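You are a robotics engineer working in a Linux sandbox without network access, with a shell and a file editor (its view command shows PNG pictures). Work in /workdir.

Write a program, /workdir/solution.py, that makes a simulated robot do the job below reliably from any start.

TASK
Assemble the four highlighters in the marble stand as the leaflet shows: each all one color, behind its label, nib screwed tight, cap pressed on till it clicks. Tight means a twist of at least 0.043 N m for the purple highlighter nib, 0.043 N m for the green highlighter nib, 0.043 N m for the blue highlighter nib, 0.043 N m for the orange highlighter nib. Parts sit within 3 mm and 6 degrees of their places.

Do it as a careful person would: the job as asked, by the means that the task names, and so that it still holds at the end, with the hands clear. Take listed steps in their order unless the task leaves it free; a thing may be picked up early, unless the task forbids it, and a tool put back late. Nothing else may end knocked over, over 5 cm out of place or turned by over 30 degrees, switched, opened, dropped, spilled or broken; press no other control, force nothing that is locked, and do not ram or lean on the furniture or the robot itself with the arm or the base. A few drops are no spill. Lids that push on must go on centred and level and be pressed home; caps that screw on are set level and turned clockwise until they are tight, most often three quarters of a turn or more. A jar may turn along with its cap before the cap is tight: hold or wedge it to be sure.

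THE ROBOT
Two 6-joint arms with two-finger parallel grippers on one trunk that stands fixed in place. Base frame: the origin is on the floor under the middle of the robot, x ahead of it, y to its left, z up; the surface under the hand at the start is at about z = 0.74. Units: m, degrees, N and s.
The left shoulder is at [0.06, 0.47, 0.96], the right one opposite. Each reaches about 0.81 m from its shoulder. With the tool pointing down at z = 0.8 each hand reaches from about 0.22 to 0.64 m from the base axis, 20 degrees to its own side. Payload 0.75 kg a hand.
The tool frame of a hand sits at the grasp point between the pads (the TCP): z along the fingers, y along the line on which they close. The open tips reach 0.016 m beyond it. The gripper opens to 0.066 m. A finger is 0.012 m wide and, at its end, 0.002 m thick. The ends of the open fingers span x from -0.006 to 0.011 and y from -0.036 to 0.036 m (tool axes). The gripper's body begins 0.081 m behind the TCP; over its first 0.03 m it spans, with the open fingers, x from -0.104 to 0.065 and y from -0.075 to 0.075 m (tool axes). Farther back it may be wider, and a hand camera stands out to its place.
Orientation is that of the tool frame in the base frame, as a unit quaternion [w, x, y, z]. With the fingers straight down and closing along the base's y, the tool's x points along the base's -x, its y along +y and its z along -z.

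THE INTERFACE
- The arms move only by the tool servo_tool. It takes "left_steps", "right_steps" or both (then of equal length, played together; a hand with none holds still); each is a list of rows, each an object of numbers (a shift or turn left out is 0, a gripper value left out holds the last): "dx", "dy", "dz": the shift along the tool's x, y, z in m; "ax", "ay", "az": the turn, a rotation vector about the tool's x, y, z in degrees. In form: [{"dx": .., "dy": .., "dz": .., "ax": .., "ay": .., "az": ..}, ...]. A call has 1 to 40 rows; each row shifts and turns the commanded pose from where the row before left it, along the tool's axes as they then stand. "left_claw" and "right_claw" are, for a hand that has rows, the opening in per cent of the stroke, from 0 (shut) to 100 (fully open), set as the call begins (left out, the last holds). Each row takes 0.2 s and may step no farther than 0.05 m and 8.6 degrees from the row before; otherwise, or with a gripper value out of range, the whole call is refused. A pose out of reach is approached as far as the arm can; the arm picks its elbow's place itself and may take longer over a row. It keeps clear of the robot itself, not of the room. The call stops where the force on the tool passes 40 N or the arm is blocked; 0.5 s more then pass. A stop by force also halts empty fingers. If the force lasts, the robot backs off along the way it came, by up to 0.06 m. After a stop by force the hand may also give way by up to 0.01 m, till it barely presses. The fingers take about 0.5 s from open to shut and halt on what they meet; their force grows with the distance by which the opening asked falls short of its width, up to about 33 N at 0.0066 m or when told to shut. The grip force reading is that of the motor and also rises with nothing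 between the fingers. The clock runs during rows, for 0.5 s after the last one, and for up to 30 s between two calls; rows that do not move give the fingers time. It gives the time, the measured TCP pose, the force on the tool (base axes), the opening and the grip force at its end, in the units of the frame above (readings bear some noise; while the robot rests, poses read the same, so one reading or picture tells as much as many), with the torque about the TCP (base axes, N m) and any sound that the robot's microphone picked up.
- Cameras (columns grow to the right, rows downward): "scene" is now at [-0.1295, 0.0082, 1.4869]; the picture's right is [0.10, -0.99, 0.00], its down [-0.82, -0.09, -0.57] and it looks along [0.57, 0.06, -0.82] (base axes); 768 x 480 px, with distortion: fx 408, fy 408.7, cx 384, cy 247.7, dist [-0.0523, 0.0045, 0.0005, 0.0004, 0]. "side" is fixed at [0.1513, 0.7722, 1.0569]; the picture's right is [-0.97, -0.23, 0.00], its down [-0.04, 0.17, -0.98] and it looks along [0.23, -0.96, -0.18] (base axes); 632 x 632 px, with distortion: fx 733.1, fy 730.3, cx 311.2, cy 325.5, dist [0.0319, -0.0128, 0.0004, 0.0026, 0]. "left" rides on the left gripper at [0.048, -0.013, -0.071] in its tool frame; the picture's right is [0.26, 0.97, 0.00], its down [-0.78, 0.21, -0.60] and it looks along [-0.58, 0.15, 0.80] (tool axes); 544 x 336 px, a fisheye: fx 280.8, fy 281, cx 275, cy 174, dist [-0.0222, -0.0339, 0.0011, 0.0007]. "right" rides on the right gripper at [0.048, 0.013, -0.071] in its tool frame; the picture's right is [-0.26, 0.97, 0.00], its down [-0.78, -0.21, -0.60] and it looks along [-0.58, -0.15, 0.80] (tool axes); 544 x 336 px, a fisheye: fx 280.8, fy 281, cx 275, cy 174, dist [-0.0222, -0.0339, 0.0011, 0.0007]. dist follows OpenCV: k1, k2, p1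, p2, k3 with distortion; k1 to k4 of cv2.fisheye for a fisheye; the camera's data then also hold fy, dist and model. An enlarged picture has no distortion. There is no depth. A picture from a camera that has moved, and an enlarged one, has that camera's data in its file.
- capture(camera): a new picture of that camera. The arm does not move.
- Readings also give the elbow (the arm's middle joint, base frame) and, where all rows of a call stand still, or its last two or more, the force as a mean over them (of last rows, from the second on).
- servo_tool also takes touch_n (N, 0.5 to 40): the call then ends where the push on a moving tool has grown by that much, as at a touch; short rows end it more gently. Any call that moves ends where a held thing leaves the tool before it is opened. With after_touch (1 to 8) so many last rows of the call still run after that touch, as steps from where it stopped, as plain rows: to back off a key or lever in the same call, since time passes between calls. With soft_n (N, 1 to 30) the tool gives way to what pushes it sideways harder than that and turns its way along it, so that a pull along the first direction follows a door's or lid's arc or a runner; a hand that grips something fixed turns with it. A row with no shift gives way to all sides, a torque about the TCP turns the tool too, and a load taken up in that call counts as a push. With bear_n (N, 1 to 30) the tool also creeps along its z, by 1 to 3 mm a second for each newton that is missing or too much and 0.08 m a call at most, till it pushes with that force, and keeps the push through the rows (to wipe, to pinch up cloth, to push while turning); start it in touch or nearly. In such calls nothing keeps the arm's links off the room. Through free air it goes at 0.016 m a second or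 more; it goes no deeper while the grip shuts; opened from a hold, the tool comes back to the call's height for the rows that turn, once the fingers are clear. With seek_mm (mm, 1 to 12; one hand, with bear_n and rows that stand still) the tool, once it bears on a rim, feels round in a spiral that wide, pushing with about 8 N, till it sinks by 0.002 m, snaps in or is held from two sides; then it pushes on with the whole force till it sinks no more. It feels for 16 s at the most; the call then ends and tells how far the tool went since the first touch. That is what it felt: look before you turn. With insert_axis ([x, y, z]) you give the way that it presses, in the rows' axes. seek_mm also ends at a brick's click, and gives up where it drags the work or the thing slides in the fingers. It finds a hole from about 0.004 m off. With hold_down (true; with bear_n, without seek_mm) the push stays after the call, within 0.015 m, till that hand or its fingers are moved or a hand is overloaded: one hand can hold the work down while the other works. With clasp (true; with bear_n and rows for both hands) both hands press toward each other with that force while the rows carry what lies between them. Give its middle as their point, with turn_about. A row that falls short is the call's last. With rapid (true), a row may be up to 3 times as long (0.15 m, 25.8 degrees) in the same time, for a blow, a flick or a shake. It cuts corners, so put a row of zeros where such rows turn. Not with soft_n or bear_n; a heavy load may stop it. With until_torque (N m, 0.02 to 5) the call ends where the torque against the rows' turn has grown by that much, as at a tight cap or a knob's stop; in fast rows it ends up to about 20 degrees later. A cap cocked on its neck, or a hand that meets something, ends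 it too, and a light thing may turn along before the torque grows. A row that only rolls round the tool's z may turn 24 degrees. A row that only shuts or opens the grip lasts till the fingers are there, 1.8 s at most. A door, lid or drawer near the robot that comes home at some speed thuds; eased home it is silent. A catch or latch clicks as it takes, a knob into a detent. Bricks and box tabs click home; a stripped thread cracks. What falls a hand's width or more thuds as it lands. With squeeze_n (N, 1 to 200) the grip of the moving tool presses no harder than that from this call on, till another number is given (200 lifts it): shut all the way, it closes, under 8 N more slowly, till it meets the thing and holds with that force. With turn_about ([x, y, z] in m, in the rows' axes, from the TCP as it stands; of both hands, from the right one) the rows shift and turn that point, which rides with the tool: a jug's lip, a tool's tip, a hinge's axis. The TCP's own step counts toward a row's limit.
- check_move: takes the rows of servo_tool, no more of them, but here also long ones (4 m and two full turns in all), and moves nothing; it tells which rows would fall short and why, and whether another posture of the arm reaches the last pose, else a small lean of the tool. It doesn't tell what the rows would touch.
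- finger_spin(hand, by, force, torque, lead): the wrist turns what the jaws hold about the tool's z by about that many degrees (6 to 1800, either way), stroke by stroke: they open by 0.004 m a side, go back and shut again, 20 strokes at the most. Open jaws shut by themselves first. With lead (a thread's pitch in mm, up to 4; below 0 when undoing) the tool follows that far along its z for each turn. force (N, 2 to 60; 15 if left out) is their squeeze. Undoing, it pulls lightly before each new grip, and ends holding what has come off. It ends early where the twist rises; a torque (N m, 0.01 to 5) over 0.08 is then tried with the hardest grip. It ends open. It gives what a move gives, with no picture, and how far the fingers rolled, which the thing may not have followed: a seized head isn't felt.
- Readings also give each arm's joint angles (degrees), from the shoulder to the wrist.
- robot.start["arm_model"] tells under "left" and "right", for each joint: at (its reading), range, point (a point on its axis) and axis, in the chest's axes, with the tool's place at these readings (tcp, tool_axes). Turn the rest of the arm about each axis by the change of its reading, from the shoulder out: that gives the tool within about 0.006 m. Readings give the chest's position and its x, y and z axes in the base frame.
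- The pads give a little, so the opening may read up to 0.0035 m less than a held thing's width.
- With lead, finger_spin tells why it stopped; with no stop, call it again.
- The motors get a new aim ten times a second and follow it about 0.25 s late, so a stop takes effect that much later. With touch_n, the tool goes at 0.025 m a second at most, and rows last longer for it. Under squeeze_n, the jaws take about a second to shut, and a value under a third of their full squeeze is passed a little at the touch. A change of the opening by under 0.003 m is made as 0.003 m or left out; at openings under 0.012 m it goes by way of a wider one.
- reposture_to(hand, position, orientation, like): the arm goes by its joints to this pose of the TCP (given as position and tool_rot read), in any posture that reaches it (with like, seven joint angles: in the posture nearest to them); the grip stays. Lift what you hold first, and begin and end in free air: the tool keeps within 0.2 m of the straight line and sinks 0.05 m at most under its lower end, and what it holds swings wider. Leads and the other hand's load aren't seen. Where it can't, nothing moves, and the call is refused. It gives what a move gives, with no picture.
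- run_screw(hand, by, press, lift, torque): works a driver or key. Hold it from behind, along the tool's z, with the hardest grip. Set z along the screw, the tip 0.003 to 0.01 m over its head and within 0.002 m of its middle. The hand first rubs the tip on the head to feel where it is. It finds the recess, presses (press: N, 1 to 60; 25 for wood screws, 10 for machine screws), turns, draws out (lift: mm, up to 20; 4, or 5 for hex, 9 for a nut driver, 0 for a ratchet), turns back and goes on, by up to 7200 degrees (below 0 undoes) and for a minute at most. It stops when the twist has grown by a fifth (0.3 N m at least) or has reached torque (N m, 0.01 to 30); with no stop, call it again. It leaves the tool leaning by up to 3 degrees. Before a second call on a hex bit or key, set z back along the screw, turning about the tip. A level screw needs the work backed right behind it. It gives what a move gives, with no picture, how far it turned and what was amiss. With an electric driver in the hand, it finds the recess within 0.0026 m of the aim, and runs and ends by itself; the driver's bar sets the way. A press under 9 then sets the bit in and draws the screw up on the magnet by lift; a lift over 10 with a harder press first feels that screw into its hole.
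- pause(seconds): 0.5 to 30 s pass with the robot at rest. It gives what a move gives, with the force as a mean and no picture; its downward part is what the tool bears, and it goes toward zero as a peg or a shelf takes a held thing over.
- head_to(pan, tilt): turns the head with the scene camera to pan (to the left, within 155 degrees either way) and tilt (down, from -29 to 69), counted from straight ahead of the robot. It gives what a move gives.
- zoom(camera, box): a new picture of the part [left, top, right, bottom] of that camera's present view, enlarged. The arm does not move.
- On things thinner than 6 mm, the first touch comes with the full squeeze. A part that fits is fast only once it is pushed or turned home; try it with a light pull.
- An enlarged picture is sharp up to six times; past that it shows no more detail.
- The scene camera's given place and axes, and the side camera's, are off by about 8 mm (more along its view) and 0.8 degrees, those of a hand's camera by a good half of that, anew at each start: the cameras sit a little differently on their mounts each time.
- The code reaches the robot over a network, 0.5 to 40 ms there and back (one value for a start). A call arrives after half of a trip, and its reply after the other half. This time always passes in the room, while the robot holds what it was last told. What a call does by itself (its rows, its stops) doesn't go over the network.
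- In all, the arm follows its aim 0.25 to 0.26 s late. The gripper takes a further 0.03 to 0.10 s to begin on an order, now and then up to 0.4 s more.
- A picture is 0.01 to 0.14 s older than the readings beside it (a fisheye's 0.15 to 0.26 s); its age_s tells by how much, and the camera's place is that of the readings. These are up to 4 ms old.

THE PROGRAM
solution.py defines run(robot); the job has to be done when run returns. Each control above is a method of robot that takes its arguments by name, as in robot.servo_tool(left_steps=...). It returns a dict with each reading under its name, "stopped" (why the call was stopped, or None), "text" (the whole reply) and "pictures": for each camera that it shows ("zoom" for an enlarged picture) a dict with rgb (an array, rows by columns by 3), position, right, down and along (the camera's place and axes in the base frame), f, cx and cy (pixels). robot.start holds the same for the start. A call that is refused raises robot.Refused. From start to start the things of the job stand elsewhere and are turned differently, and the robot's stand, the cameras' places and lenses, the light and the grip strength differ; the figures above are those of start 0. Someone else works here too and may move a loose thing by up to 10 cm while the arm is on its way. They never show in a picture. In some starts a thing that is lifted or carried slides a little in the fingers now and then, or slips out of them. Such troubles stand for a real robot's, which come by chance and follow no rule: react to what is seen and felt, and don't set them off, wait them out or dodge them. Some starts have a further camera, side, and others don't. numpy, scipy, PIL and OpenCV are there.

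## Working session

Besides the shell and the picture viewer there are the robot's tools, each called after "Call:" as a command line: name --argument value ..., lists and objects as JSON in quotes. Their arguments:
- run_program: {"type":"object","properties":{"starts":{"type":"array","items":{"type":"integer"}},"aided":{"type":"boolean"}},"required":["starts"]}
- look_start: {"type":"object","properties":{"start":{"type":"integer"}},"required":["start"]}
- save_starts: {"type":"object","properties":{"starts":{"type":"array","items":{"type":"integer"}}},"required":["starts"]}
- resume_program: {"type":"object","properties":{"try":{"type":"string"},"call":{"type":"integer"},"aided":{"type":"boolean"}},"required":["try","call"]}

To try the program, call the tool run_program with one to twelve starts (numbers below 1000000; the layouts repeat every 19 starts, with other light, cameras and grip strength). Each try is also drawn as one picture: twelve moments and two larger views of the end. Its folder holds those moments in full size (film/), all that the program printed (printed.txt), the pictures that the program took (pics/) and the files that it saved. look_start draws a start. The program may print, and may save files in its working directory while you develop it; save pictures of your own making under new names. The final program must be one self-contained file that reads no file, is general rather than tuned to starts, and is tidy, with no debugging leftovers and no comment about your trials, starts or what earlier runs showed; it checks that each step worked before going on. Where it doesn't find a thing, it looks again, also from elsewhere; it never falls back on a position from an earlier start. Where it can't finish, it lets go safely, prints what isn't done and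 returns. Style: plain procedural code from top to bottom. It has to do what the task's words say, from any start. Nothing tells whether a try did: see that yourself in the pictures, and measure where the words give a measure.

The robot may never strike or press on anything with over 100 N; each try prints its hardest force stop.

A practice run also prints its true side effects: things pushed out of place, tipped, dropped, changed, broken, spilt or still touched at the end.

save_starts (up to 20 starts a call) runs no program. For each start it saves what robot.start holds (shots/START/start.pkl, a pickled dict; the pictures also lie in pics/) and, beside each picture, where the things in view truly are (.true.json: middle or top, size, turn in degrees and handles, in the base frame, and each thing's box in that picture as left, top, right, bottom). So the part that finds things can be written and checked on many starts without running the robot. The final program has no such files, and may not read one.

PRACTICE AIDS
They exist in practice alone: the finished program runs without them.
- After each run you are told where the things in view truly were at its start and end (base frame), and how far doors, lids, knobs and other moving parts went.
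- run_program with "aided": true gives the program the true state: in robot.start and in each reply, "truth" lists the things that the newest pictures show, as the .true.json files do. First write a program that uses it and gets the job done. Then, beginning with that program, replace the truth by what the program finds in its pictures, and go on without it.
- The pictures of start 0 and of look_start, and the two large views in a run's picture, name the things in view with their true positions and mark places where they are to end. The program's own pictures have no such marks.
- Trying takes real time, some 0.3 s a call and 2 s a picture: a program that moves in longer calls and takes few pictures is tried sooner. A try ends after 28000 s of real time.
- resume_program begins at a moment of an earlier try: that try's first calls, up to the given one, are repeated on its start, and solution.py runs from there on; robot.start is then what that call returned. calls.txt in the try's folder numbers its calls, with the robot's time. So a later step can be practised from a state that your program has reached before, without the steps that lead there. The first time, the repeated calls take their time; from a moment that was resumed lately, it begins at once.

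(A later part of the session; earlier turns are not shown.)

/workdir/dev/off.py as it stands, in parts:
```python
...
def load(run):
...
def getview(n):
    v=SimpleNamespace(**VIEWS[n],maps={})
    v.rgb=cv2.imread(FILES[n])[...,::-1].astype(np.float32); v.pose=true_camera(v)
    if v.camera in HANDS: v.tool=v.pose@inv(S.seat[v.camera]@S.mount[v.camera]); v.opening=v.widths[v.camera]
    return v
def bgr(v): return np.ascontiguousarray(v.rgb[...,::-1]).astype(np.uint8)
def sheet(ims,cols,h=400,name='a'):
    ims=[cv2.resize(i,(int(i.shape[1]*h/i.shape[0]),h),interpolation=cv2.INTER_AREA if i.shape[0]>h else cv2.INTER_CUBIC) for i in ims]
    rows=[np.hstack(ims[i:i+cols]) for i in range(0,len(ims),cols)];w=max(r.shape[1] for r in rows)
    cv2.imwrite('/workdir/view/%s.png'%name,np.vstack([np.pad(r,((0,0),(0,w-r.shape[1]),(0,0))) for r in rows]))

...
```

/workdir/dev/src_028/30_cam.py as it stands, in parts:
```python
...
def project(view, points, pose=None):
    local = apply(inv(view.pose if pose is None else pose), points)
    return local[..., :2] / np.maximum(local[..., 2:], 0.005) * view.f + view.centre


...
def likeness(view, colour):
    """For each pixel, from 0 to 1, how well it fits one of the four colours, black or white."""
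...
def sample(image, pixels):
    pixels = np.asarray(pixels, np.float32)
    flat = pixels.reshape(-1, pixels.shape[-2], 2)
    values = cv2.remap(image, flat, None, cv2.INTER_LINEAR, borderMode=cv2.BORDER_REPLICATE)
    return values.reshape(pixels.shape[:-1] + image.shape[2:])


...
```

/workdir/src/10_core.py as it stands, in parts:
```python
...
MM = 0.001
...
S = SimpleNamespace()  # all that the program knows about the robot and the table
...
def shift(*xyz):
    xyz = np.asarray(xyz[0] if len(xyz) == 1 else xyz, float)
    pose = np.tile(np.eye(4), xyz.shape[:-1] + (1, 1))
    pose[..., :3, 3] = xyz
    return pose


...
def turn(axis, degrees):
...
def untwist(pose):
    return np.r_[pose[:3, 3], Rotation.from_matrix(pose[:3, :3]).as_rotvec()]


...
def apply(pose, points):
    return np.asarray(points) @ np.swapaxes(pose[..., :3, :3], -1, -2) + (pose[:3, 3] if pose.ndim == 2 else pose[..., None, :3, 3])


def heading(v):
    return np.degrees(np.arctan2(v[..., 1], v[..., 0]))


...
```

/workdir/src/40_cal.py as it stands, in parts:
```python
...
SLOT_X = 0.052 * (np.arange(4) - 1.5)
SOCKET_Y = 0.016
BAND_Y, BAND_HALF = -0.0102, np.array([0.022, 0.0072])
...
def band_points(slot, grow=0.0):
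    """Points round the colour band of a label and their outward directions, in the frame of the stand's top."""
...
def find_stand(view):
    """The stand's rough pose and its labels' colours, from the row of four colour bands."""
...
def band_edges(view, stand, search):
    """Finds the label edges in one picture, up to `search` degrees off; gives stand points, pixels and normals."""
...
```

```bash
cd /workdir; cat src/75_fit.py src/80_main.py; cat dev/trace.py; cat dev/e2.py; cat dev/au.py
```

```text
# ---------------------------------------------------------------- putting the highlighters together

SOCKET_DEPTH = 28 * MM
# Above the barrel's lower end: where a part's lower end belongs, and where it first meets what is there already.
HOME = {"barrel": 0.0, "cartridge": 26 * MM, "nib": 78 * MM, "cap": 78 * MM}
MOUTH = {"barrel": SOCKET_DEPTH, "cartridge": 86 * MM, "nib": 100 * MM, "cap": 119.5 * MM}
NIB_PLAY, NIB_TURN = 6 * MM, 1080.0
SCREW_GAP, SCREW_SQUEEZE = 30 * MM, 24
TIP = np.array([2.5, 0, 16]) * MM


def socket_pose(colour):
    return S.stand @ shift(SLOT_X[S.labels.index(colour)], SOCKET_Y, -SOCKET_DEPTH)


def stack_of(colour):
    return [part for part in others_than() if part.colour == colour and part.placed]


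def home_of(part):
    """Where the part belongs: upright, and on the axis of its barrel's neck."""
    socket, barrel = socket_pose(part.colour), S.parts["barrel", part.colour]
    neck = apply(barrel.pose if barrel.placed and part is not barrel else socket, 82 * MM * UP)
    return shift(np.r_[(neck - socket[:3, 3])[:2], HOME[part.kind]]) @ socket


def stack_box(colour, low, high):
    return apply(socket_pose(colour), box_points([-0.016, -0.016, low], [0.016, 0.016, high]))


def looks_down_on(hand, colour, height):
    """Whether the hand is right over this highlighter and its camera sees it down to this height."""
    point = apply(socket_pose(colour), height * UP)
    return (np.linalg.norm((apply(tool(hand), PAD) - point)[:2]) < 0.03 and raw_pixels(hand, point[None])[0, 1] > 6
            and in_the_open(free_room(without=stack_of(colour)), point, camera_now(hand)[:3, 3]))


def check_stack(view, part, also=()):
    """Measures a part that sits in its place, and moves the rest of its highlighter along with it."""
    others = [other for other in others_than(part) if other.colour != part.colour or other.kind != "cartridge"] + list(also)
    strays = [shift(turn("z", yaw)[:3, 0] * 5 * MM) @ part.pose for yaw in range(0, 360, 90)]
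    pose, share = measure(view, part, part.pose, np.eye(4), (2, 2, 0.4, 1, 1, 2), strays, others)
    log("stack", part, round(share, 2), (apply(inv(socket_pose(part.colour)) @ pose, (82 * MM - HOME[part.kind]) * UP) / MM).round(1))
    if share < 0.45:
        raise Trouble(f"{part} is not where it was")
    move = pose @ inv(part.pose)
    for member in stack_of(part.colour):
        member.pose = move @ member.pose


def check_socket(view, colour, azimuth):
    """Makes sure that the dark socket lies below the held barrel."""
    rim = raised(socket_pose(colour), SOCKET_DEPTH) @ turn("z", azimuth)
    inside, outside = (np.median(sample(view.rgb.mean(2), project(view, apply(rim, np.array(points) * MM)))) for points in (
        [(x, y, 0) for x in (-8, -5) for y in (-7, 0, 7)], [(-15, y, 0) for y in (-8, 0, 8)] + [(-6, y, 0) for y in (-16, 16)]))
    log("socket", colour, round(inside / outside, 2))
    if inside > 0.8 * outside:
        raise Trouble("the socket is not where it was")


def hover(hand, part, azimuth):
    """Brings the held part over its place and measures both; gives the tool's pose for each height over home."""
    gap, low = {"barrel": (0.026, 0.018), "cartridge": (0.016, 0.064), "nib": (0.014, 0.066), "cap": (0.010, 0.100)}[part.kind]
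    travel(hand, holding_at(hand, raised(home_of(part), MOUTH[part.kind] - HOME[part.kind] + gap), azimuth))
    view = check_held(hand, [stack_box(part.colour, low - 0.014, MOUTH[part.kind])])
    if looks_down_on(hand, part.colour, low):
        if part.kind == "barrel":
            check_socket(view, part.colour, azimuth)
        else:
            below = S.parts["nib" if part.kind == "cap" else "barrel", part.colour]
            check_stack(view, below, [Part(part.kind, part.colour, view.tool @ S.held[hand][1])])
    over_home = holding_at(hand, home_of(part), azimuth)
    return lambda height: raised(over_home, height)


def slide_in(hand, part, azimuth, last):
    """Lowers a barrel or a cartridge into its opening, lets go at the last height and leaves the rest to its weight."""
    at = hover(hand, part, azimuth)
    foot = S.held[hand][1][:3, 3]
    if feel_in(hand, at(MOUTH[part.kind] - HOME[part.kind]), foot, 7 * MM) < 6 * MM:
        raise Trouble(f"{part} did not go in")
    aside = -missing(hand, at(0), foot) * [1, 1, 0]
    miss = sink_to(hand, shift(aside) @ at(last), foot, 2 * MM, tries=1)
    log("  in", (aside / MM).round(1), (miss / MM).round(1), S.reading[hand + "_contact_force"])
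    part.placed = True
    let_go(hand, home_of(part))


def swing_round(hand, pose, degrees):
    """Swings the tool round an upright axis; pose gives the tool's pose for each angle."""
    steps = np.linspace(degrees[0], degrees[1], int(abs(degrees[1] - degrees[0]) / 7) + 2)[1:]
    return send({hand: commands_for(hand, inverse(hand, np.array([pose(angle) for angle in steps])), trust=0)})


def start_nib(hand, nib, azimuth):
    """Sets the nib over the cartridge on to the neck and turns it into the thread."""
    at = hover(hand, nib, azimuth)
    seat = S.held[hand][1]
    if feel_in(hand, at(MOUTH["nib"] - HOME["nib"]), seat[:3, 3], 6 * MM) < 5 * MM:
        raise Trouble(f"{nib} did not go over the cartridge")
    nib.placed, nib.pose, S.held[hand] = True, raised(home_of(nib), NIB_PLAY), None  # the thread catches it from here on
    if lower(hand, at(NIB_PLAY), seat[:3, 3], 3 * MM) < -1.2 * MM:
        seek(hand)
    log("  seated", (missing(hand, at(0), seat[:3, 3]) / MM).round(1), S.reading[hand + "_contact_force"])
    swing_round(hand, lambda angle: raised(nib.pose, -3 * MM) @ turn("z", angle) @ inv(seat), (azimuth, azimuth - 30))
    nib.turned = 30
    set_jaws(hand, SCREW_GAP)


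def screwing_grip(nib):
    """The hand, tilt and span of azimuths that give the longest easy stroke."""
    room, best = free_room(without=stack_of(nib.colour)), (0, None)
    for hand in HANDS:
        merit = merits(room, hand, "nib", [raised(home_of(nib), 3 * MM)], 7)[0]
        for tilt, row in zip(TILTS, merit):
            for count in range(4, 21) if tilt < 50 else ():
                worst = np.min([np.roll(row, i) for i in range(count + 1)], 0)
                worth = min(worst.max(), 0.45) * count * np.cos(np.radians(tilt)) ** 4
                if worth > best[0]:
                    best = worth, (hand, tilt, AZIMUTHS[worst.argmax()], AZIMUTHS[worst.argmax()] - 7.5 * count)
    if not best[1]:
        raise Trouble(f"no hand has room to turn {nib}")
    return best[1]


def tighten(nib):
    """Screws the nib down stroke by stroke, till the twist rises and the fingers slip round it."""
    hand, tilt, first, last = screwing_grip(nib)
    log("screwing", nib, hand, tilt, first, last)
    at = lambda azimuth, up=0.0: raised(home_of(nib), 3 * MM + up) @ grip("nib", azimuth, tilt)
    park([OTHER[hand]])
    travel(hand, at(first, 0.045), **claw(hand, SCREW_GAP))
    if looks_down_on(hand, nib.colour, 0.064):
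        check_stack(look(hand, stack_box(nib.colour, 0.05, 0.09)), S.parts["barrel", nib.colour])
    free, hard, start = [], 0, nib.turned
    while hard < 3:
        if nib.turned > max(NIB_TURN, start) + 600:
            raise Trouble(f"{nib} does not get tight")
        log("  regrip", (missing(hand, at(first), PAD) / MM).round(1), (sink_to(hand, at(first), PAD, tries=1) / MM).round(1))
        set_jaws(hand, 0, squeeze_n=SCREW_SQUEEZE)
        if not holds(hand, "nib"):
            raise Trouble(f"the fingers missed {nib}")
        azimuth = first
        while azimuth > last and hard < 3:
            step = min(azimuth - last, max(NIB_TURN - nib.turned, 25))
            swing_round(hand, at, (azimuth, azimuth - step))
            azimuth, nib.turned = azimuth - step, nib.turned + step
            resistance = -np.dot(S.reading[hand + "_moment"], tool(hand)[:3, 2])
            if nib.turned < NIB_TURN - 100:
                free.append(resistance)
            elif nib.turned >= NIB_TURN:
                hard = hard + 1 if resistance > np.median(free or [0.03]) + 0.07 else max(hard - 0.5, 0)
            log("  stroke", nib.turned, round(resistance, 3), opening(hand), (missing(hand, at(azimuth), PAD) / MM).round(1), S.reading[hand + "_contact_force"])
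        set_jaws(hand, SCREW_GAP)
        if hard < 3:
            swing_round(hand, lambda angle: at(angle, 7 * MM), (azimuth, first))
    nib.pose = home_of(nib)
    rise(hand, nib)


def bear_down(hand, pose, point, limit):
    """Pushes down ever harder, keeping a point of the tool on its line, till there is a click or the push is at the limit."""
    for _ in range(24):
        if "snap" in S.heard or missing(hand, pose, point)[2] > 12 * MM:
            break
        aside = 0.7 * missing(hand, pose, point)
        send({hand: [shift(aside[0], aside[1], -3 * MM) @ S.command[hand]] * 2})
        log("  press", (missing(hand, pose, point) / MM).round(1), S.reading[hand + "_contact_force"], S.heard)
        if S.reading[hand + "_contact_force"][2] > limit:
            break
    send({hand: commands_for(hand, [read_joints(hand) + S.offset[hand]], trust=0)})


def press_cap(hand, cap, azimuth):
    """Sets the cap over the nib and presses it on; a cap that jams is left there, to be pushed from above."""
    at = hover(hand, cap, azimuth)
    foot, S.heard = S.held[hand][1][:3, 3], ""
    depth = feel_in(hand, at(26 * MM), foot, 17 * MM)
    if depth < -3 * MM:
        raise Trouble(f"{cap} did not go over the nib")
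    cap.placed, cap.pose, S.held[hand] = True, home_of(cap), None
    if depth > 14 * MM:
        bear_down(hand, at(0), foot, 26)
    cap.clicked = "snap" in S.heard
    set_jaws(hand, gap_for("cap"))


def go_over(part, height, width, to_see=False):
    """Brings a hand's tips to a height over the top of a part in the stand; gives the hand and its pose on that top.

    To see the part and its barrel, a leaning hand stays back by as much as its camera needs."""
    top = apply(part.pose, LENGTH[part.kind] * UP)
    azimuths, tilts = (grid.ravel() for grid in np.meshgrid(AZIMUTHS, np.arange(0, 76, 7.5)))
    low = apply(socket_pose(part.colour), 0.055 * UP)
    back = to_see * np.maximum((top[2] + height - low[2]) * np.sin(np.radians(tilts)) - 0.036, 0) / np.cos(np.radians(tilts))
    poses = shift(top - back[:, None] * turn("z", azimuths)[:, :3, 0]) @ pointing(azimuths, tilts) @ shift(-TIP)
    room, choices = free_room(without=stack_of(part.colour)), []
    for hand in HANDS:
        ease = ease_of(room, hand, raised(poses, height * to_see), width) - abs(tilts - 15 * to_see) / 60
        ease -= to_see * 0.5 * ~in_the_open(room, low, (raised(poses, height) @ S.seat[hand])[:, :3, 3])
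        near = np.linalg.norm(tool(hand)[:2, 3] - top[:2]) < 0.1
        choices.append((ease.max() + 0.1 * near, hand, poses[ease.argmax()]))
    _, hand, pose = max(choices, key=lambda choice: choice[0])
    park([OTHER[hand]])
    travel(hand, raised(pose, height), **claw(hand, width))
    return hand, pose


def push_home(part):
    """Presses on the top of a part with the fingertips."""
    hand, pose = go_over(part, 0.025, 7 * MM if part.kind == "barrel" else 0)
    sink_to(hand, raised(pose, 4 * MM), TIP, tries=1)
    S.heard = ""
    bear_down(hand, raised(pose, home_of(part)[2, 3] - part.pose[2, 3]), TIP, 28 if part.kind == "cap" else 10)
    part.clicked = "snap" in S.heard or part.clicked
    glide(hand, raised(pose, 0.018), still=2, **claw(hand, gap_for(part.kind)))
    part.pose = raised(home_of(part), NIB_PLAY * (part.kind == "nib"))


def height_over_home(part):
    """Looks at a part in the stand; tells how much too high it sits."""
    hands = [hand for hand in HANDS if looks_down_on(hand, part.colour, 0.058)]
    hand = hands[0] if hands else go_over(part, 0.02, gap_for(part.kind), to_see=True)[0]
    view = look(hand, stack_box(part.colour, 0.046, HOME[part.kind] + LENGTH[part.kind] + 0.014))
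    if part.kind != "barrel":
        check_stack(view, S.parts["barrel", part.colour])
    if part.kind == "cartridge":  # only its white end tells it from the barrel behind it
        flank = apply(home_of(part), 68 * MM * UP) + RADIUS["cartridge"] * unit((view.pose[:3, 3] - part.pose[:3, 3]) * [1, 1, 0])
        heights = np.arange(-5, 40) * MM
        pixels = project(view, flank + heights[:, None] * UP)
        white = (sample(likeness(view, part.colour), pixels) < 0.3) & (sample(likeness(view, "black"), pixels) < 0.5)
        white = white[:-3] & white[1:-2] & white[2:-1] & white[3:]
        pose, share = raised(home_of(part), max(heights[white.argmax()] - 2 * MM, 0)), float(white.any())
    else:
        others = [other for other in others_than(part) if other.colour != part.colour or other.kind == "barrel"]
        spread = (0.7, 0.7, 3, 1, 1, 2) if part.kind == "barrel" else (0.4, 0.4, 4, 1.5, 1.5, 0.1)
        strays = [raised(home_of(part), up * MM) for up in range(0, 28, 5)]
        pose, share = measure(view, part, part.pose, np.eye(4), spread, strays, others)
    height = pose[2, 3] - home_of(part)[2, 3]
    log("home", part, round(share, 2), round(height / MM, 1), ((pose - home_of(part))[:2, 3] / MM).round(1))
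    if share < 0.4:
        part.placed, part.pose = False, None
        raise Trouble(f"{part} does not show in its place")
    part.pose = pose
    return height


def bring(part):
    """Takes a loose part to its place, putting it down on the way if it needs another grip or the other hand."""
    for _ in range(8):
        leg = next_leg(part)
        if leg.part.either_way:
            find_open_end(leg.part)
            continue
        log("LEG", leg.part, leg.hand, "tilt", leg.tilt, "take", leg.take, "put", leg.put, "final", leg.final, "ease", round(leg.ease, 2), leg.pose[:3, 3].round(3), is_upright(leg.pose))
        take(leg)
        if not leg.final:
            put_down(leg.hand, leg.pose, leg.put)
            continue
        if part.kind == "nib":
            start_nib(leg.hand, part, leg.put)
        elif part.kind == "cap":
            press_cap(leg.hand, part, leg.put)
        else:
            slide_in(leg.hand, part, leg.put, 1.5 * MM if part.kind == "barrel" else 19 * MM)
        return rise(leg.hand, part)
    raise Trouble(f"{part} does not get nearer to its place")


def assemble(part):
    if part.pose is None:  # it is not on the table, so it may have slipped into its place
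        part.placed, part.pose = True, home_of(part)
    if not part.placed:
        bring(part)
    play = NIB_PLAY + 5 * MM if part.kind == "nib" else 2.5 * MM
    if height_over_home(part) > play or (part.kind == "cap" and not part.clicked):
        push_home(part)
        if height_over_home(part) > play:
            part.placed, part.pose = False, None
            raise Trouble(f"{part} sits too high")
    if part.kind == "nib":
        tighten(part)
        if height_over_home(part) > 2 * MM:
            raise Trouble(f"{part} is not down on its barrel")
    part.done = True
    checkpoint(f"{part.colour}_{part.kind}")


# ---------------------------------------------------------------- the job

GAZES = ((0, 50), (12, 46), (-12, 54))
ATTEMPTS = 6


def free_hands():
    for hand in HANDS:
        if S.held[hand]:
            attempt(put_back, hand)
        attempt(withdraw, hand)


def next_part(kind):
    """The part of this kind to go on with: the one that was tried least, and of those the one with the most room."""
    before = KINDS[:KINDS.index(kind)]
    parts = [part for part in S.parts.values() if part.kind == kind and not part.done and part.attempts < ATTEMPTS
             and all(S.parts[other, part.colour].done for other in before)]

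    def ease(part):
        if part.pose is None or part.placed:
            return -10 * part.attempts + 5 * (part.pose is not None)
        room = free_room(without=[part])
        return np.clip(max(merits(room, hand, kind, [part.pose]).max() for hand in HANDS), 0, 0.9) - 10 * part.attempts + part.pose[2, 2] + 1

    return max(parts, key=ease, default=None)


def assemble_all():
    """The leaflet's steps in their order: barrels, cartridges, nibs, caps."""
    for kind in KINDS:
        while part := next_part(kind):
            if not attempt(assemble, part):
                part.attempts += 1
                if sum(p.attempts for p in S.parts.values()) > MAXT: return
                free_hands()
                attempt(survey, 0.04 * (part.attempts % 3 - 1))
                checkpoint(f"{part.colour}_{kind}_{part.attempts}")


def finish():
    free_hands()
    attempt(park)
    undone = [str(part) for part in S.parts.values() if not part.done]
    print("Not done: " + ", ".join(undone) if undone else "All four highlighters are assembled.")


def do_job(robot):
    begin(robot)
    if any(attempt(calibrate, pan, tilt) for pan, tilt in GAZES):
        for lean in (0, 0.04, -0.04):
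            if attempt(survey, lean) and len(others_than()) == len(S.parts):
                break
        checkpoint("survey")
        assemble_all()
    finish()


# ---- development tracing
import pickle as _pk, time as _time, atexit as _ae
np.set_printoptions(precision=4, suppress=True, linewidth=220)
_out = open("log.txt", "w"); _T = dict(calls=[], views=[], keep={}); _t0 = _time.time(); _n = [0]
def log(*a):
    print("[%d %.0fs]" % (_n[0], S.reading["clock"]), *a, file=_out, flush=True)
_call0, _look0 = call, look
def call(name, **k):
    _n[0] += 1
    r = _call0(name, **k)
    if "left_position" in r:
        extra = [l for l in r["text"].split("\n") if l.split(":")[0] not in r and "allow a turn" not in l]
        if extra or r["stopped"]: log("TEXT", name, r["stopped"], extra)
        _T["calls"].append((_n[0], name, k, {a: b for a, b in r.items() if a not in ("pictures", "text", "truth")}, dict(S.command), 0))
    if "truth" in r: _T["truth"] = r["truth"]
    return r
def look(camera, points, *a, **k):
    v = _look0(camera, points, *a, **k); v.n = _n[0]
    _T["views"].append({**{a: b for a, b in vars(v).items() if a not in ("maps", "rgb")}, "widths": {h: opening(h) for h in HANDS}, "tools": {h: tool(h) for h in HANDS}})
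    return v
def state():
    return {a: b for a, b in vars(S).items() if a not in ("robot", "reading", "lens")} | {"lens": {n: {**l, "rgb": np.zeros(l["rgb"].shape[:2] + (0,))} for n, l in S.lens.items()}}
def dump():
    _T["state"] = state()
    _pk.dump(_T, open("trace.pkl", "wb")); log("real time", round(_time.time() - _t0))
def run(robot):
    try: main(robot)
    except Exception:
        import traceback; traceback.print_exc(file=_out); print('ERROR, see log')
    finally: dump()
import copy as _cp, zlib as _zl, base64 as _b64
def checkpoint(name):
    st=state(); st.pop("fixtures",None)
    fx=_zl.compress(np.round(S.fixtures/0.0005).astype(np.uint8).tobytes()) if hasattr(S,"fixtures") else None
    _T.setdefault("check",{})[name]=(_n[0],_pk.dumps(dict(st=_plain(st),fx=fx))); log("CHECKPOINT",name,_n[0])
def _plain(st):
    st=dict(st); P=st.get("parts",{})
    st["held"]={h:(v and ((v[0].kind,v[0].colour),v[1])) for h,v in st["held"].items()}
    st["parts"]={k:dict(vars(p)) for k,p in P.items()}
    return st
def _unplain(st):
    for k,v in st.items(): setattr(S,k,v)
    S.parts={k:Part(**d) for k,d in st["parts"].items()}
    S.held={h:(v and (S.parts[v[0]],v[1])) for h,v in st["held"].items()}
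def restore(robot):
    n,blob=_pk.loads(_zl.decompress(_b64.b64decode(SAVED))); d=_pk.loads(blob); _unplain(d["st"]); _n[0]=n
    if d["fx"]: S.fixtures=np.frombuffer(_zl.decompress(d["fx"]),np.uint8).reshape(ROOM_SHAPE).astype(np.float32)*0.0005
    S.robot,S.reading=robot,robot.start
def dump():
    st=state(); st.pop("fixtures",None); _T["state"]=_plain(st)
    _pk.dump(_T, open("trace.pkl", "wb")); log("real time", round(_time.time() - _t0))
def tr(*names):
    call("capture",camera="scene")
    return [(t["name"],t["centre"],t["yaw"],t["tilt"]) for t in _T.get("truth",[]) if any(all(w in t["name"] for w in n.split()) for n in names)]

_fit0=fit_part
def fit_part(views,part,pose,frame,spread,others=(),held=False):
    r=_fit0(views,part,pose,frame,spread,others,held)
    _T.setdefault("fits",[]).append(dict(n=[v.n for v in views],kind=part.kind,colour=part.colour,start=pose,frame=frame,spread=spread,held=held,pose=r[0],share=r[1],others=[dict(kind=o.kind,colour=o.colour,pose=o.pose) for o in others]))
    return r
MAXT = 40
_rng=np.random.default_rng()
_send0,_take0=send,take
_arm={}; _dropped=set()
def take(leg):
    _take0(leg)
    if str(leg.part) not in _dropped and _rng.random()<P_DROP:
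        _dropped.add(str(leg.part)); _arm[leg.hand]=float(_rng.choice([0.0,_rng.uniform(0.1,0.9),_rng.uniform(0.6,1),1.0]))
def send(commands,**o):
    for hand in commands:
        if hand in _arm and S.held[hand]:
            f=_arm.pop(hand); poses=commands[hand]; n=int(round(f*len(poses)))
            if n: _send0({hand:poses[:n]+poses[n-1:n]*2})
            log("DROP",S.held[hand][0],round(f,2),(tool(hand)@S.held[hand][1])[:3,3].round(3))
            _send0({hand:[S.command[hand]]*6},**claw(hand,opening(hand)+0.012)); raise Trouble("dropped")
    return _send0(commands,**o)
def tighten(nib):
    nib.pose=home_of(nib); nib.pose=raised(nib.pose,NIB_PLAY); nib.done=True
    raise _Skip()
class _Skip(Exception): pass
_as0=assemble
def assemble(part):
    try: _as0(part)
    except _Skip: pass
P_DROP=0.6
def main(robot):
    global KINDS
    begin(robot); calibrate(0,50); survey(0); checkpoint("survey")
    for colour in HUES: S.parts["cap",colour].done=True
    assemble_all(); finish()
import pickle,glob,sys,re,collections,numpy as np
for d in sorted(glob.glob('/workdir/runs/%s*'%sys.argv[1])):
    T=pickle.load(open(d+'/trace.pkl','rb')); H=collections.Counter(str(c[3].get('heard')) for c in T['calls'] if c[3].get('heard'))
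    L=open(d+'/log.txt').read().split('\n'); out=[]
    for i,l in enumerate(L):
        if 'stroke' in l and 'stroke' not in L[i+1] and 'regrip' not in L[i+1]:
            s=[x.split()[3:5] for x in L[i-2:i+1] if 'stroke' in x]; out.append('%s:%s'%(s[-1][0][:4],'/'.join(x[1][:5] for x in s[-2:])))
    F=max(np.linalg.norm(c[3][h+'_contact_force']) for c in T['calls'] for h in ('left','right'))
    print(d[-11:],dict(H),*out,'F%.0f'%F,'sought',sum('sought' in l for l in L),'trouble',sum('TROUBLE' in l for l in L))
```

```bash
cd /workdir; ls runs | tail -12; d=$(ls -d runs/035*57*); grep -n -E "DROP|TROUBLE|stand|LEG|TEXT" $d/log.txt | cut -c1-190 | head -90; cat dev/v4.py; cat dev/off.py
```

```text
032_start55
032_start56
033_start47
034_start47
035_start57
035_start58
035_start59
035_start60
035_start61
035_start62
035_start63
035_start64
2:[51 89s] stand 160 0.0
20:[63 109s] LEG the blue barrel left tilt 52.5 take 0.0 put 90.0 final True ease 0.75 [ 0.518 -0.059  0.748] True
27:[81 152s] TEXT servo_tool stopped in row 3 (left hand): it sank and bears again, or is held from two sides; the commanded pose is now the measured one []
32:[85 155s] LEG the green barrel left tilt 45.0 take 0.0 put 90.0 final True ease 0.87 [ 0.528 -0.008  0.748] True
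35:[95 169s] DROP the green barrel 0.3 [0.512 0.175 0.855]
36:[96 170s] TROUBLE dropped 
37:[101 177s] stand 160 0.0
56:[113 195s] LEG the orange barrel right tilt 45.0 take 0.0 put 180.0 final True ease 1.02 [ 0.508 -0.11   0.748] True
65:[130 240s] TEXT servo_tool stopped in row 3 (right hand): it sank and bears again, or is held from two sides; the commanded pose is now the measured one []
70:[134 243s] LEG the purple barrel left tilt 37.5 take 270.0 put 90.0 final True ease 1.09 [0.537 0.043 0.748] True
73:[143 263s] DROP the purple barrel 0.79 [0.534 0.043 0.838]
74:[144 265s] TROUBLE dropped 
75:[149 273s] stand 160 0.0
101:[161 291s] LEG the green barrel left tilt 60.0 take 0.0 put 90.0 final True ease 0.76 [ 0.528 -0.008  0.748] True
103:[163 312s] TROUBLE the green barrel is not where it was 
104:[168 323s] stand 160 0.0
132:[182 358s] LEG the green barrel left tilt 67.5 take 0.0 put 90.0 final True ease 0.71 [ 0.528 -0.008  0.748] True
134:[184 364s] TROUBLE the green barrel is not where it was 
135:[189 375s] stand 160 0.0
152:[201 393s] LEG the green barrel left tilt 45.0 take 0.0 put 90.0 final True ease 0.68 [ 0.528 -0.008  0.748] True
154:[203 412s] TROUBLE the green barrel is not where it was 
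155:[208 422s] stand 160 0.0
172:[220 440s] LEG the green barrel left tilt -60.0 take 180.0 put 0.0 final False ease 0.87 [0.291 0.003 0.74 ] True
174:[222 457s] TROUBLE the green barrel is not where it was 
175:[227 465s] stand 160 0.0
199:[239 483s] LEG the green barrel left tilt -45.0 take 180.0 put 0.0 final False ease 0.78 [0.291 0.003 0.74 ] True
201:[241 500s] TROUBLE the green barrel is not where it was 
202:[246 509s] stand 160 0.0
219:[258 527s] LEG the orange cartridge right tilt 15.0 take 90.0 put 142.5 final True ease 1.13 [ 0.507 -0.11   0.774] True
222:[265 548s] DROP the orange cartridge 0.0 [ 0.384 -0.025  0.774]
223:[266 550s] TROUBLE dropped 
224:[272 559s] stand 160 0.0
244:[284 577s] LEG the blue cartridge right tilt 22.5 take 90.0 put 165.0 final True ease 1.1 [ 0.518 -0.059  0.774] True
247:[292 602s] DROP the blue cartridge 0.61 [ 0.493 -0.032  0.859]
248:[293 604s] TROUBLE dropped 
249:[298 612s] stand 151 0.0
277:[310 629s] LEG the purple cartridge left tilt 30.0 take 247.5 put 60.0 final True ease 1.1 [0.537 0.043 0.774] True
289:[330 667s] LEG the orange cartridge right tilt 15.0 take 67.5 put 142.5 final True ease 1.1 [ 0.507 -0.11   0.774] True
303:[355 697s] LEG the blue cartridge right tilt 30.0 take 352.5 put 90.0 final True ease 1.03 [ 0.518 -0.059  0.774] True
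315:[378 720s] LEG the orange nib right tilt 15.0 take 337.5 put 142.5 final True ease 1.04 [ 0.508 -0.11   0.826] True
318:[387 734s] DROP the orange nib 1.0 [ 0.507 -0.11   0.86 ]
319:[388 737s] TROUBLE dropped 
320:[394 745s] stand 160 0.0
341:[406 763s] LEG the purple nib right tilt 45.0 take 112.5 put 165.0 final True ease 0.93 [0.537 0.043 0.826] True
344:[414 788s] DROP the purple nib 0.93 [0.536 0.042 0.858]
345:[415 790s] TROUBLE dropped 
346:[423 799s] TROUBLE the stand's labels are not clear 
375:[435 817s] LEG the blue nib right tilt 15.0 take 15.0 put 150.0 final True ease 1.02 [ 0.516 -0.058  0.826] True
380:[444 842s] TROUBLE the blue barrel is not where it was 
382:[457 857s] TROUBLE the stand's labels are not clear 
412:[469 876s] LEG the blue nib right tilt 15.0 take 37.5 put 150.0 final True ease 1.02 [ 0.516 -0.058  0.826] True
415:[477 900s] DROP the blue nib 1.0 [ 0.516 -0.058  0.86 ]
416:[478 902s] TROUBLE dropped 
417:[486 910s] TROUBLE the stand's labels are not clear 
448:[498 928s] LEG the orange nib left tilt -7.5 take 277.5 put 300.0 final False ease 0.71 [0.291 0.075 0.74 ] True
450:[500 944s] TROUBLE the orange nib is not where it was 
451:[507 951s] TROUBLE the stand's labels are not clear 
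483:[521 983s] TROUBLE the purple barrel is not where it was 
484:[528 990s] TROUBLE the stand's labels are not clear 
507:[542 1021s] TROUBLE the purple barrel is not where it was 
508:[549 1027s] TROUBLE the stand's labels are not clear 
531:[561 1045s] LEG the orange nib left tilt 45.0 take 67.5 put 330.0 final False ease 0.18 [ 0.336 -0.141  0.74 ] True
533:[563 1060s] TROUBLE the orange nib is not where it was 
534:[570 1069s] TROUBLE the stand's labels are not clear 
557:[582 1087s] TROUBLE no grip on the blue nib has room 
558:[587 1098s] TROUBLE the stand's labels are not clear 
582:[601 1128s] TROUBLE the purple barrel is not where it was 
583:[608 1135s] TROUBLE the stand's labels are not clear 
606:[620 1153s] LEG the orange nib left tilt 45.0 take 67.5 put 330.0 final False ease 0.14 [ 0.336 -0.141  0.74 ] True
608:[622 1167s] TROUBLE the orange nib is not where it was 
609:[629 1176s] TROUBLE the stand's labels are not clear 
632:[641 1193s] TROUBLE no grip on the blue nib has room 
633:[646 1204s] TROUBLE the stand's labels are not clear 
657:[660 1235s] TROUBLE the purple barrel is not where it was 
658:[667 1242s] TROUBLE the stand's labels are not clear 
680:[679 1260s] LEG the orange nib left tilt 7.5 take 90.0 put 300.0 final False ease 0.66 [0.291 0.075 0.74 ] True
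682:[681 1273s] TROUBLE the orange nib is not where it was 
683:[688 1281s] TROUBLE the stand's labels are not clear 
705:[700 1299s] TROUBLE no grip on the blue nib has room 
706:[705 1309s] TROUBLE the stand's labels are not clear 
729:[719 1339s] TROUBLE the purple barrel is not where it was 
730:[726 1346s] TROUBLE the stand's labels are not clear 
753:[738 1364s] TROUBLE no grip on the orange nib has room 
754:[743 1374s] TROUBLE the stand's labels are not clear 
777:[755 1391s] TROUBLE no grip on the blue nib has room 
778:[760 1402s] TROUBLE the stand's labels are not clear 
exec(open('/workdir/dev/off.py').read())
ims=[]
for a in sys.argv[1:]:
    run,ns=a.split(':'); load(run)
    for n in ns.split(','):
        n=int(n); n=max(k for k in VIEWS if k<=n); v=getview(n); fs=[f for f in TR.get('fits',[]) if f['n']==[n]]; im=bgr(v)
        for kind in {(f['kind'],f['colour']) for f in fs}:
            f=max([f for f in fs if (f['kind'],f['colour'])==kind],key=lambda f:f['share'])
            o=overlay(v,Part(kind=f['kind'],colour=f['colour']),f['pose'],[Part(**d) for d in f['others']],f['held']); m=(o!=bgr(v)).any(2); im[m]=o[m]
        cv2.putText(im,run[-2:]+' '+str(n),(4,30),0,1,(0,255,255),2); ims.append(im)
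sheet(ims,int(os.environ.get('C',4)),int(os.environ.get('H',330)))
# offline helpers: load the sources and a run's trace
import sys,glob,pickle,json,os
for _f in sorted(glob.glob('/workdir/src/[1-8]*.py')): exec(compile(open(_f).read(),_f,'exec'))
sys.path.insert(0,'/workdir/dev')
np.set_printoptions(precision=4, suppress=True, linewidth=220)
if 'Part' not in globals():
    class Part(SimpleNamespace):
        __eq__=object.__eq__; __hash__=object.__hash__
def log(*a): print(*a)
def load(run):
    global TR,RUN,VIEWS
    RUN='/workdir/runs/'+run; TR=pickle.load(open(RUN+'/trace.pkl','rb'))
    for k,v in TR['state'].items(): setattr(S,k,v)
    if 'parts' in TR['state']: S.parts={k:Part(**d) for k,d in S.parts.items()}
    S.fixtures=np.full(ROOM_SHAPE,ROOMY,np.float32); carve(S.fixtures,raised(S.stand,-.018),STAND_SIZE/2)
    VIEWS={v['n']:v for v in TR['views']}
    global FILES
    fs=sorted(glob.glob(RUN+'/pics/*_zoom.png'),key=lambda f:int(os.path.basename(f).split('_')[0]));FILES=dict(zip(list(VIEWS)[::-1],fs[::-1]))
    if len(fs)!=len(VIEWS): print('pictures',len(fs),'views',len(VIEWS))
def getview(n):
    v=SimpleNamespace(**VIEWS[n],maps={})
    v.rgb=cv2.imread(FILES[n])[...,::-1].astype(np.float32); v.pose=true_camera(v)
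    if v.camera in HANDS: v.tool=v.pose@inv(S.seat[v.camera]@S.mount[v.camera]); v.opening=v.widths[v.camera]
    return v
def bgr(v): return np.ascontiguousarray(v.rgb[...,::-1]).astype(np.uint8)
def sheet(ims,cols,h=400,name='a'):
    ims=[cv2.resize(i,(int(i.shape[1]*h/i.shape[0]),h),interpolation=cv2.INTER_AREA if i.shape[0]>h else cv2.INTER_CUBIC) for i in ims]
    rows=[np.hstack(ims[i:i+cols]) for i in range(0,len(ims),cols)];w=max(r.shape[1] for r in rows)
    cv2.imwrite('/workdir/view/%s.png'%name,np.vstack([np.pad(r,((0,0),(0,w-r.shape[1]),(0,0))) for r in rows]))

def overlay(v,part,pose,others=(),held=False,k=1):
    im=cv2.resize(bgr(v),None,fx=k,fy=k,interpolation=cv2.INTER_CUBIC)
    for c in cv2.findContours((finger_mask(v)>held).astype(np.uint8),cv2.RETR_LIST,cv2.CHAIN_APPROX_NONE)[0]: cv2.polylines(im,[c*k],True,(255,255,0),1)
    for paint,pts,nr in outline(v,part,pose,others):
        for p in project(v,apply(pose,pts)) if len(pts) else []: cv2.circle(im,tuple(np.round(((p+.5)*k-.5)*8).astype(int)),8,(0,0,255) if paint!='orange' else (255,255,255),-1,cv2.LINE_AA,3)
    return im

def showfits(ns,cols=4,h=450):
    ims=[]
    for n in ns:
        v=getview(n); im=None
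        for f in TR.get('fits',[]):
            if n in f['n'] and f['kind'] in SHAPES:
                o=overlay(v,Part(kind=f['kind'],colour=f['colour']),f['pose'],[Part(**d) for d in f['others']],f['held']); b=bgr(v)
                if im is None: im=o
                else: m=(o!=b).any(2); im[m]=o[m]
        im=bgr(v) if im is None else im; cv2.putText(im,str(n),(4,20),0,.7,(0,255,255),2); ims.append(im)
    sheet(ims,cols,h)
```

```bash
cd /workdir; d=$(ls -d runs/035*57*); sed -n 341,347p $d/log.txt | cut -c1-200; cat > dev/fs1.py <<'E'
exec(open('/workdir/dev/off.py').read())
load('035_start57')
print([ (n,v['camera']) for n,v in VIEWS.items() if 405<n<430])
for c in TR['calls']:
    if 410<=c[0]<=422: print(c[0],c[1],{k:v for k,v in c[2].items() if 'steps' not in k},len(c[2].get('right_steps',[])),c[3]['right_position'],c[3]['right_contact_force'],c[3]['right_width'])
ns=[n for n,v in VIEWS.items() if 410<n<425]
sheet([bgr(getview(n)) for n in ns],3,400)
E
python3 dev/fs1.py
```

```text
[406 763s] LEG the purple nib right tilt 45.0 take 112.5 put 165.0 final True ease 0.93 [0.537 0.043 0.826] True
[408 779s] check nib purple 1.0 [ 0.3 -0.5 -0. ] 0.2
[411 782s]   take miss [-0.7  0.1 -1.2]
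[414 788s] DROP the purple nib 0.93 [0.536 0.042 0.858]
[415 790s] TROUBLE dropped 
[423 799s] TROUBLE the stand's labels are not clear 
[435 817s]   candidate the green barrel 1.46 [0.418 0.159 0.751] False
[(408, 'right'), (421, 'scene'), (422, 'scene'), (423, 'scene'), (424, 'scene'), (425, 'scene'), (427, 'left'), (429, 'left')]
410 servo_tool {} 1 [0.4577, -0.192, 0.7646] [-7.2, -3.1, 3.6] 0.0307
411 servo_tool {} 1 [0.4578, -0.192, 0.7629] [-3.3, -2.5, 3.6] 0.0307
412 servo_tool {'right_claw': 0.0, 'squeeze_n': 200} 1 [0.458, -0.192, 0.7621] [-5.4, -2.8, 4.5] 0.0169
413 servo_tool {} 3 [0.4583, -0.1927, 0.7925] [9.0, 2.9, -5.0] 0.0169
414 servo_tool {} 19 [0.5314, 0.0328, 0.8774] [-2.4, -2.7, 1.8] 0.0169
415 servo_tool {'right_claw': 43.7216338880484} 6 [0.5312, 0.0331, 0.8774] [0.3, 1.1, 0.0] 0.0291
416 servo_tool {'left_claw': 100.0} 0 [0.5312, 0.033, 0.8774] [0.3, 0.2, -0.4] 0.0291
417 servo_tool {'right_claw': 0.0} 1 [0.5312, 0.033, 0.8773] [3.7, 3.0, 0.5] 0.0
418 servo_tool {'right_claw': 45.3857791225416} 1 [0.5311, 0.0332, 0.8774] [2.8, 1.8, 1.0] 0.0299
419 servo_tool {} 2 [0.5315, 0.0322, 0.8888] [-0.4, -1.3, -5.3] 0.0299
420 servo_tool {'right_claw': 100.0} 20 [0.2967, -0.4433, 1.0175] [2.0, 0.8, 0.3] 0.066
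```

View /workdir/view/a.png

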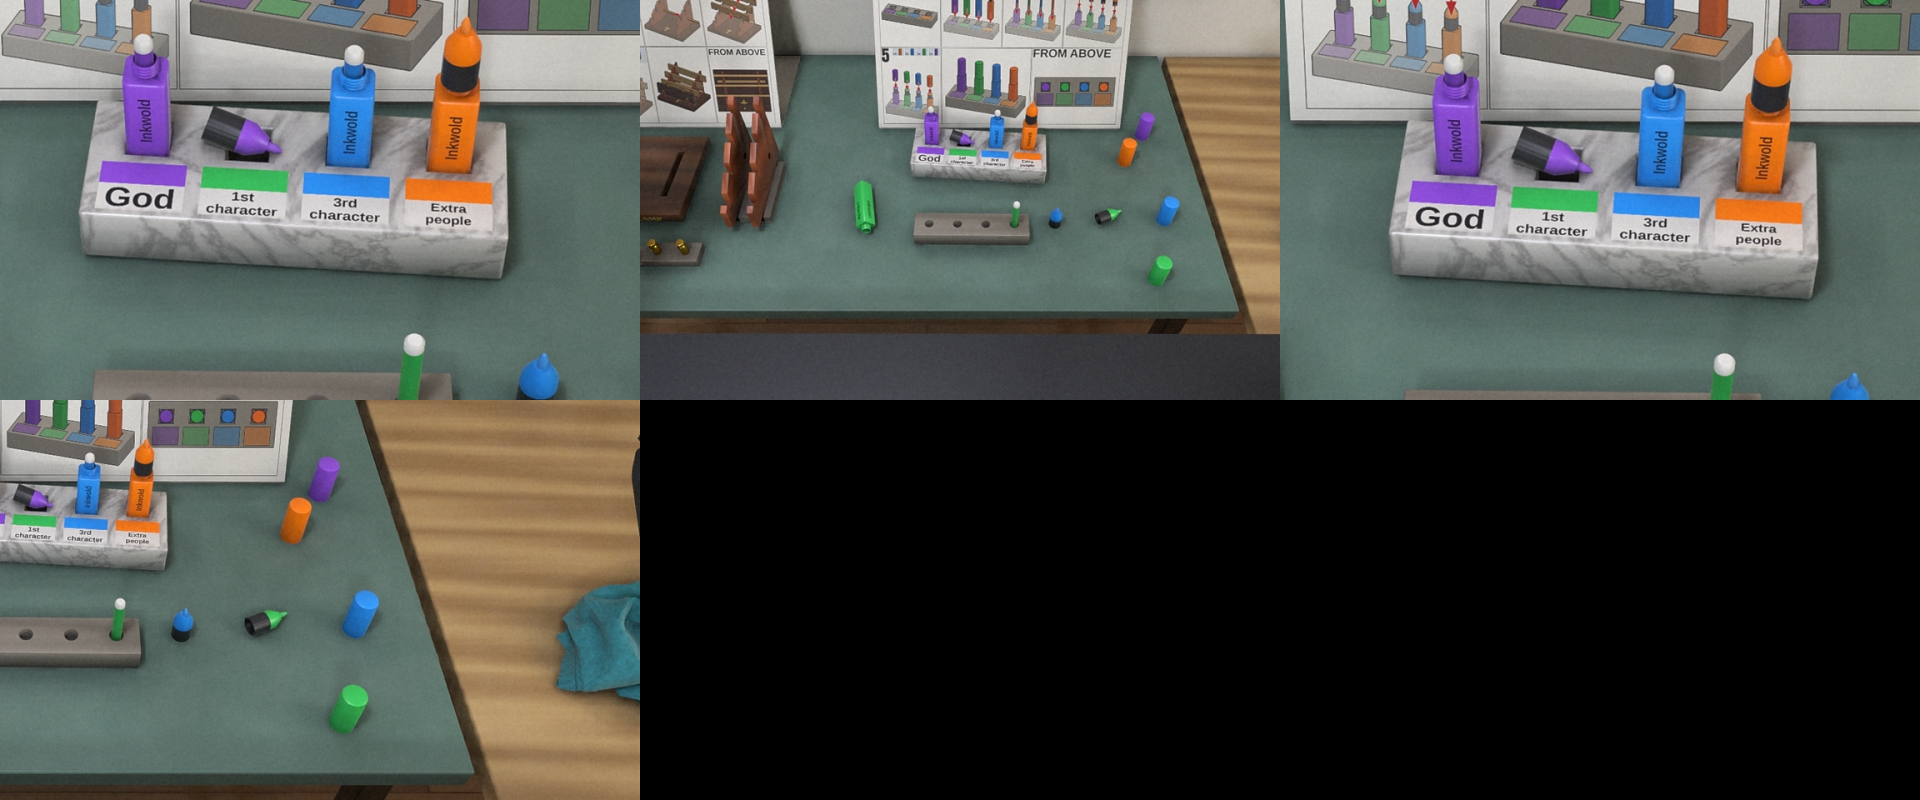

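```bash
cd /workdir; cat > dev/fs2.py <<'E'
exec(open('/workdir/dev/off.py').read())
load('035_start57')
print(untwist(S.stand),S.labels)
st,lab=find_stand(getview(422)); print(untwist(st),lab)
st[2,3]=S.stand[2,3]
v=getview(423)
for s in (0.5,1,2): 
    e=band_edges(v,st,s); print(s,e and len(e[0]))
im=bgr(v)
for k in range(4):
    for p in project(v,apply(st,band_points(k)[0])): cv2.circle(im,tuple(p.astype(int)),1,(0,0,255),-1)
sheet([im],1,480)
E
python3 dev/fs2.py; grep -h -i "stand" runs/035_start57/*.txt | grep -v "^\[" | cut -c1-300 | head
```

```text
[ 0.5071 -0.0304  0.7758 -0.     -0.     -1.7567] ['purple', 'green', 'blue', 'orange']
[ 0.4997 -0.0152  0.776   0.      0.      1.5031] ['orange', 'blue', 'green', 'purple']
0.5 None
1 None
2 None
Trouble: the stand's labels are not clear
Trouble: the stand's labels are not clear
Trouble: the stand's labels are not clear
Trouble: the stand's labels are not clear
Trouble: the stand's labels are not clear
Trouble: the stand's labels are not clear
Trouble: the stand's labels are not clear
Trouble: the stand's labels are not clear
Trouble: the stand's labels are not clear
Trouble: the stand's labels are not clear
```

View /workdir/view/a.png

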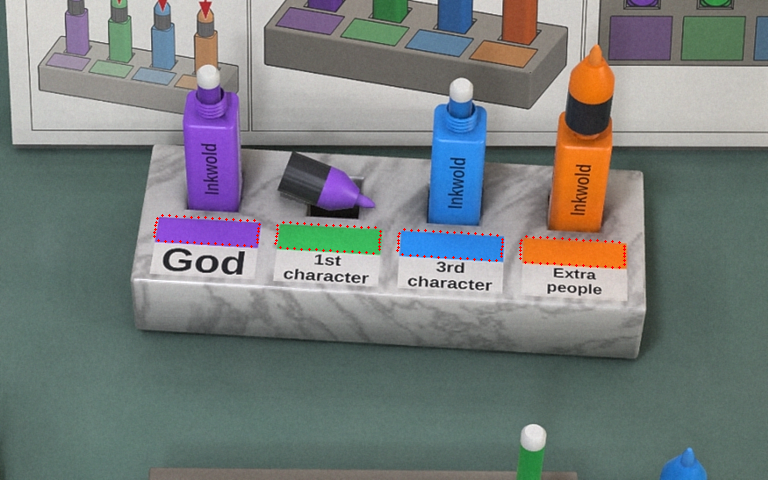

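```bash
cd /workdir; cat > dev/fs3.py <<'E'
exec(open('/workdir/dev/off.py').read())
for d in sorted(glob.glob('/workdir/runs/03[125]*')+glob.glob('/workdir/runs/02[5-9]*')+glob.glob('/workdir/runs/030*')):
    try:
        load(os.path.basename(d)); n=min(VIEWS); v=getview(n)
    except Exception as e: continue
    if n>8 or v.camera!='scene': continue
    flip=S.stand@shift(0,BAND_Y,0)@turn('z',180)@shift(0,-BAND_Y,0)
    both=np.array([S.stand,flip])
    m=sample(likeness(v,'white'),project(v,apply(both,[[x,0.034,0] for x in np.linspace(-.1,.1,20)]))).mean(-1)
    g=v.rgb.max(2)
    a=sample(g,project(v,apply(both,[[x+dx*MM,SOCKET_Y+dy*MM,0] for x in SLOT_X for dx in (-6,0,6) for dy in (-6,0,6)]))).mean(-1)
    b=sample(g,project(v,apply(both,[[x+dx*MM,SOCKET_Y+dy*MM,0] for x in SLOT_X for dx in (-19,19) for dy in (-6,0,6)]))).mean(-1)
    print(os.path.basename(d),m.round(2),(1-a/b).round(2),round(heading(S.stand[:3,0])))
E
python3 dev/fs3.py | grep -v pictures
```

```text
025_start20 [1.   0.14] [0.53 0.14] -110
025_start24 [1.  0.9] [0.43 0.11] -80
025_start25 [1.   0.52] [0.48 0.13] 106
025_start26 [1.   0.52] [0.53 0.16] 79
027_start20 [1.   0.15] [0.53 0.13] -110
027_start24 [1.   0.89] [0.42 0.11] -80
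027_start25 [1.  0.5] [0.49 0.14] 106
027_start26 [1.   0.52] [0.53 0.16] 79
028_start20 [1.   0.15] [0.52 0.13] -110
028_start24 [1.   0.88] [0.43 0.1 ] -80
028_start25 [1.  0.5] [0.49 0.14] 106
028_start26 [1.   0.53] [0.53 0.14] 79
031_start38 [1.   0.83] [0.52 0.1 ] -101
031_start42 [1.   0.58] [0.45 0.14] -82
031_start43 [1.   0.99] [0.5 0.1] -80
031_start44 [1.   0.52] [0.48 0.13] 105
031_start46 [1.  0.4] [0.47 0.1 ] -91
031_start48 [1.   0.92] [0.51 0.12] -102
031_start51 [1.   0.29] [0.5  0.14] -95
031_start53 [1.   0.75] [0.48 0.15] -102
032_start40 [1.   0.81] [0.49 0.13] -80
032_start41 [1.  0.5] [0.48 0.12] -69
032_start47 [0.93 0.46] [0.53 0.14] -90
032_start49 [1.   0.84] [0.49 0.11] -93
032_start50 [1.   0.59] [0.47 0.11] -62
032_start52 [1.   0.19] [0.48 0.16] -86
032_start54 [1.   0.18] [0.52 0.13] -94
032_start55 [1.   0.56] [0.51 0.13] -110
032_start56 [1.   0.56] [0.59 0.21] 68
035_start57 [1.   0.89] [0.49 0.11] -101
035_start58 [1.   0.36] [0.53 0.14] -110
035_start59 [1.   0.82] [0.5  0.14] -80
035_start60 [1.   0.85] [0.44 0.1 ] -70
035_start61 [1.   0.74] [0.46 0.11] -82
035_start62 [1.   0.81] [0.47 0.11] -80
035_start64 [1.   0.32] [0.55 0.16] 79
```

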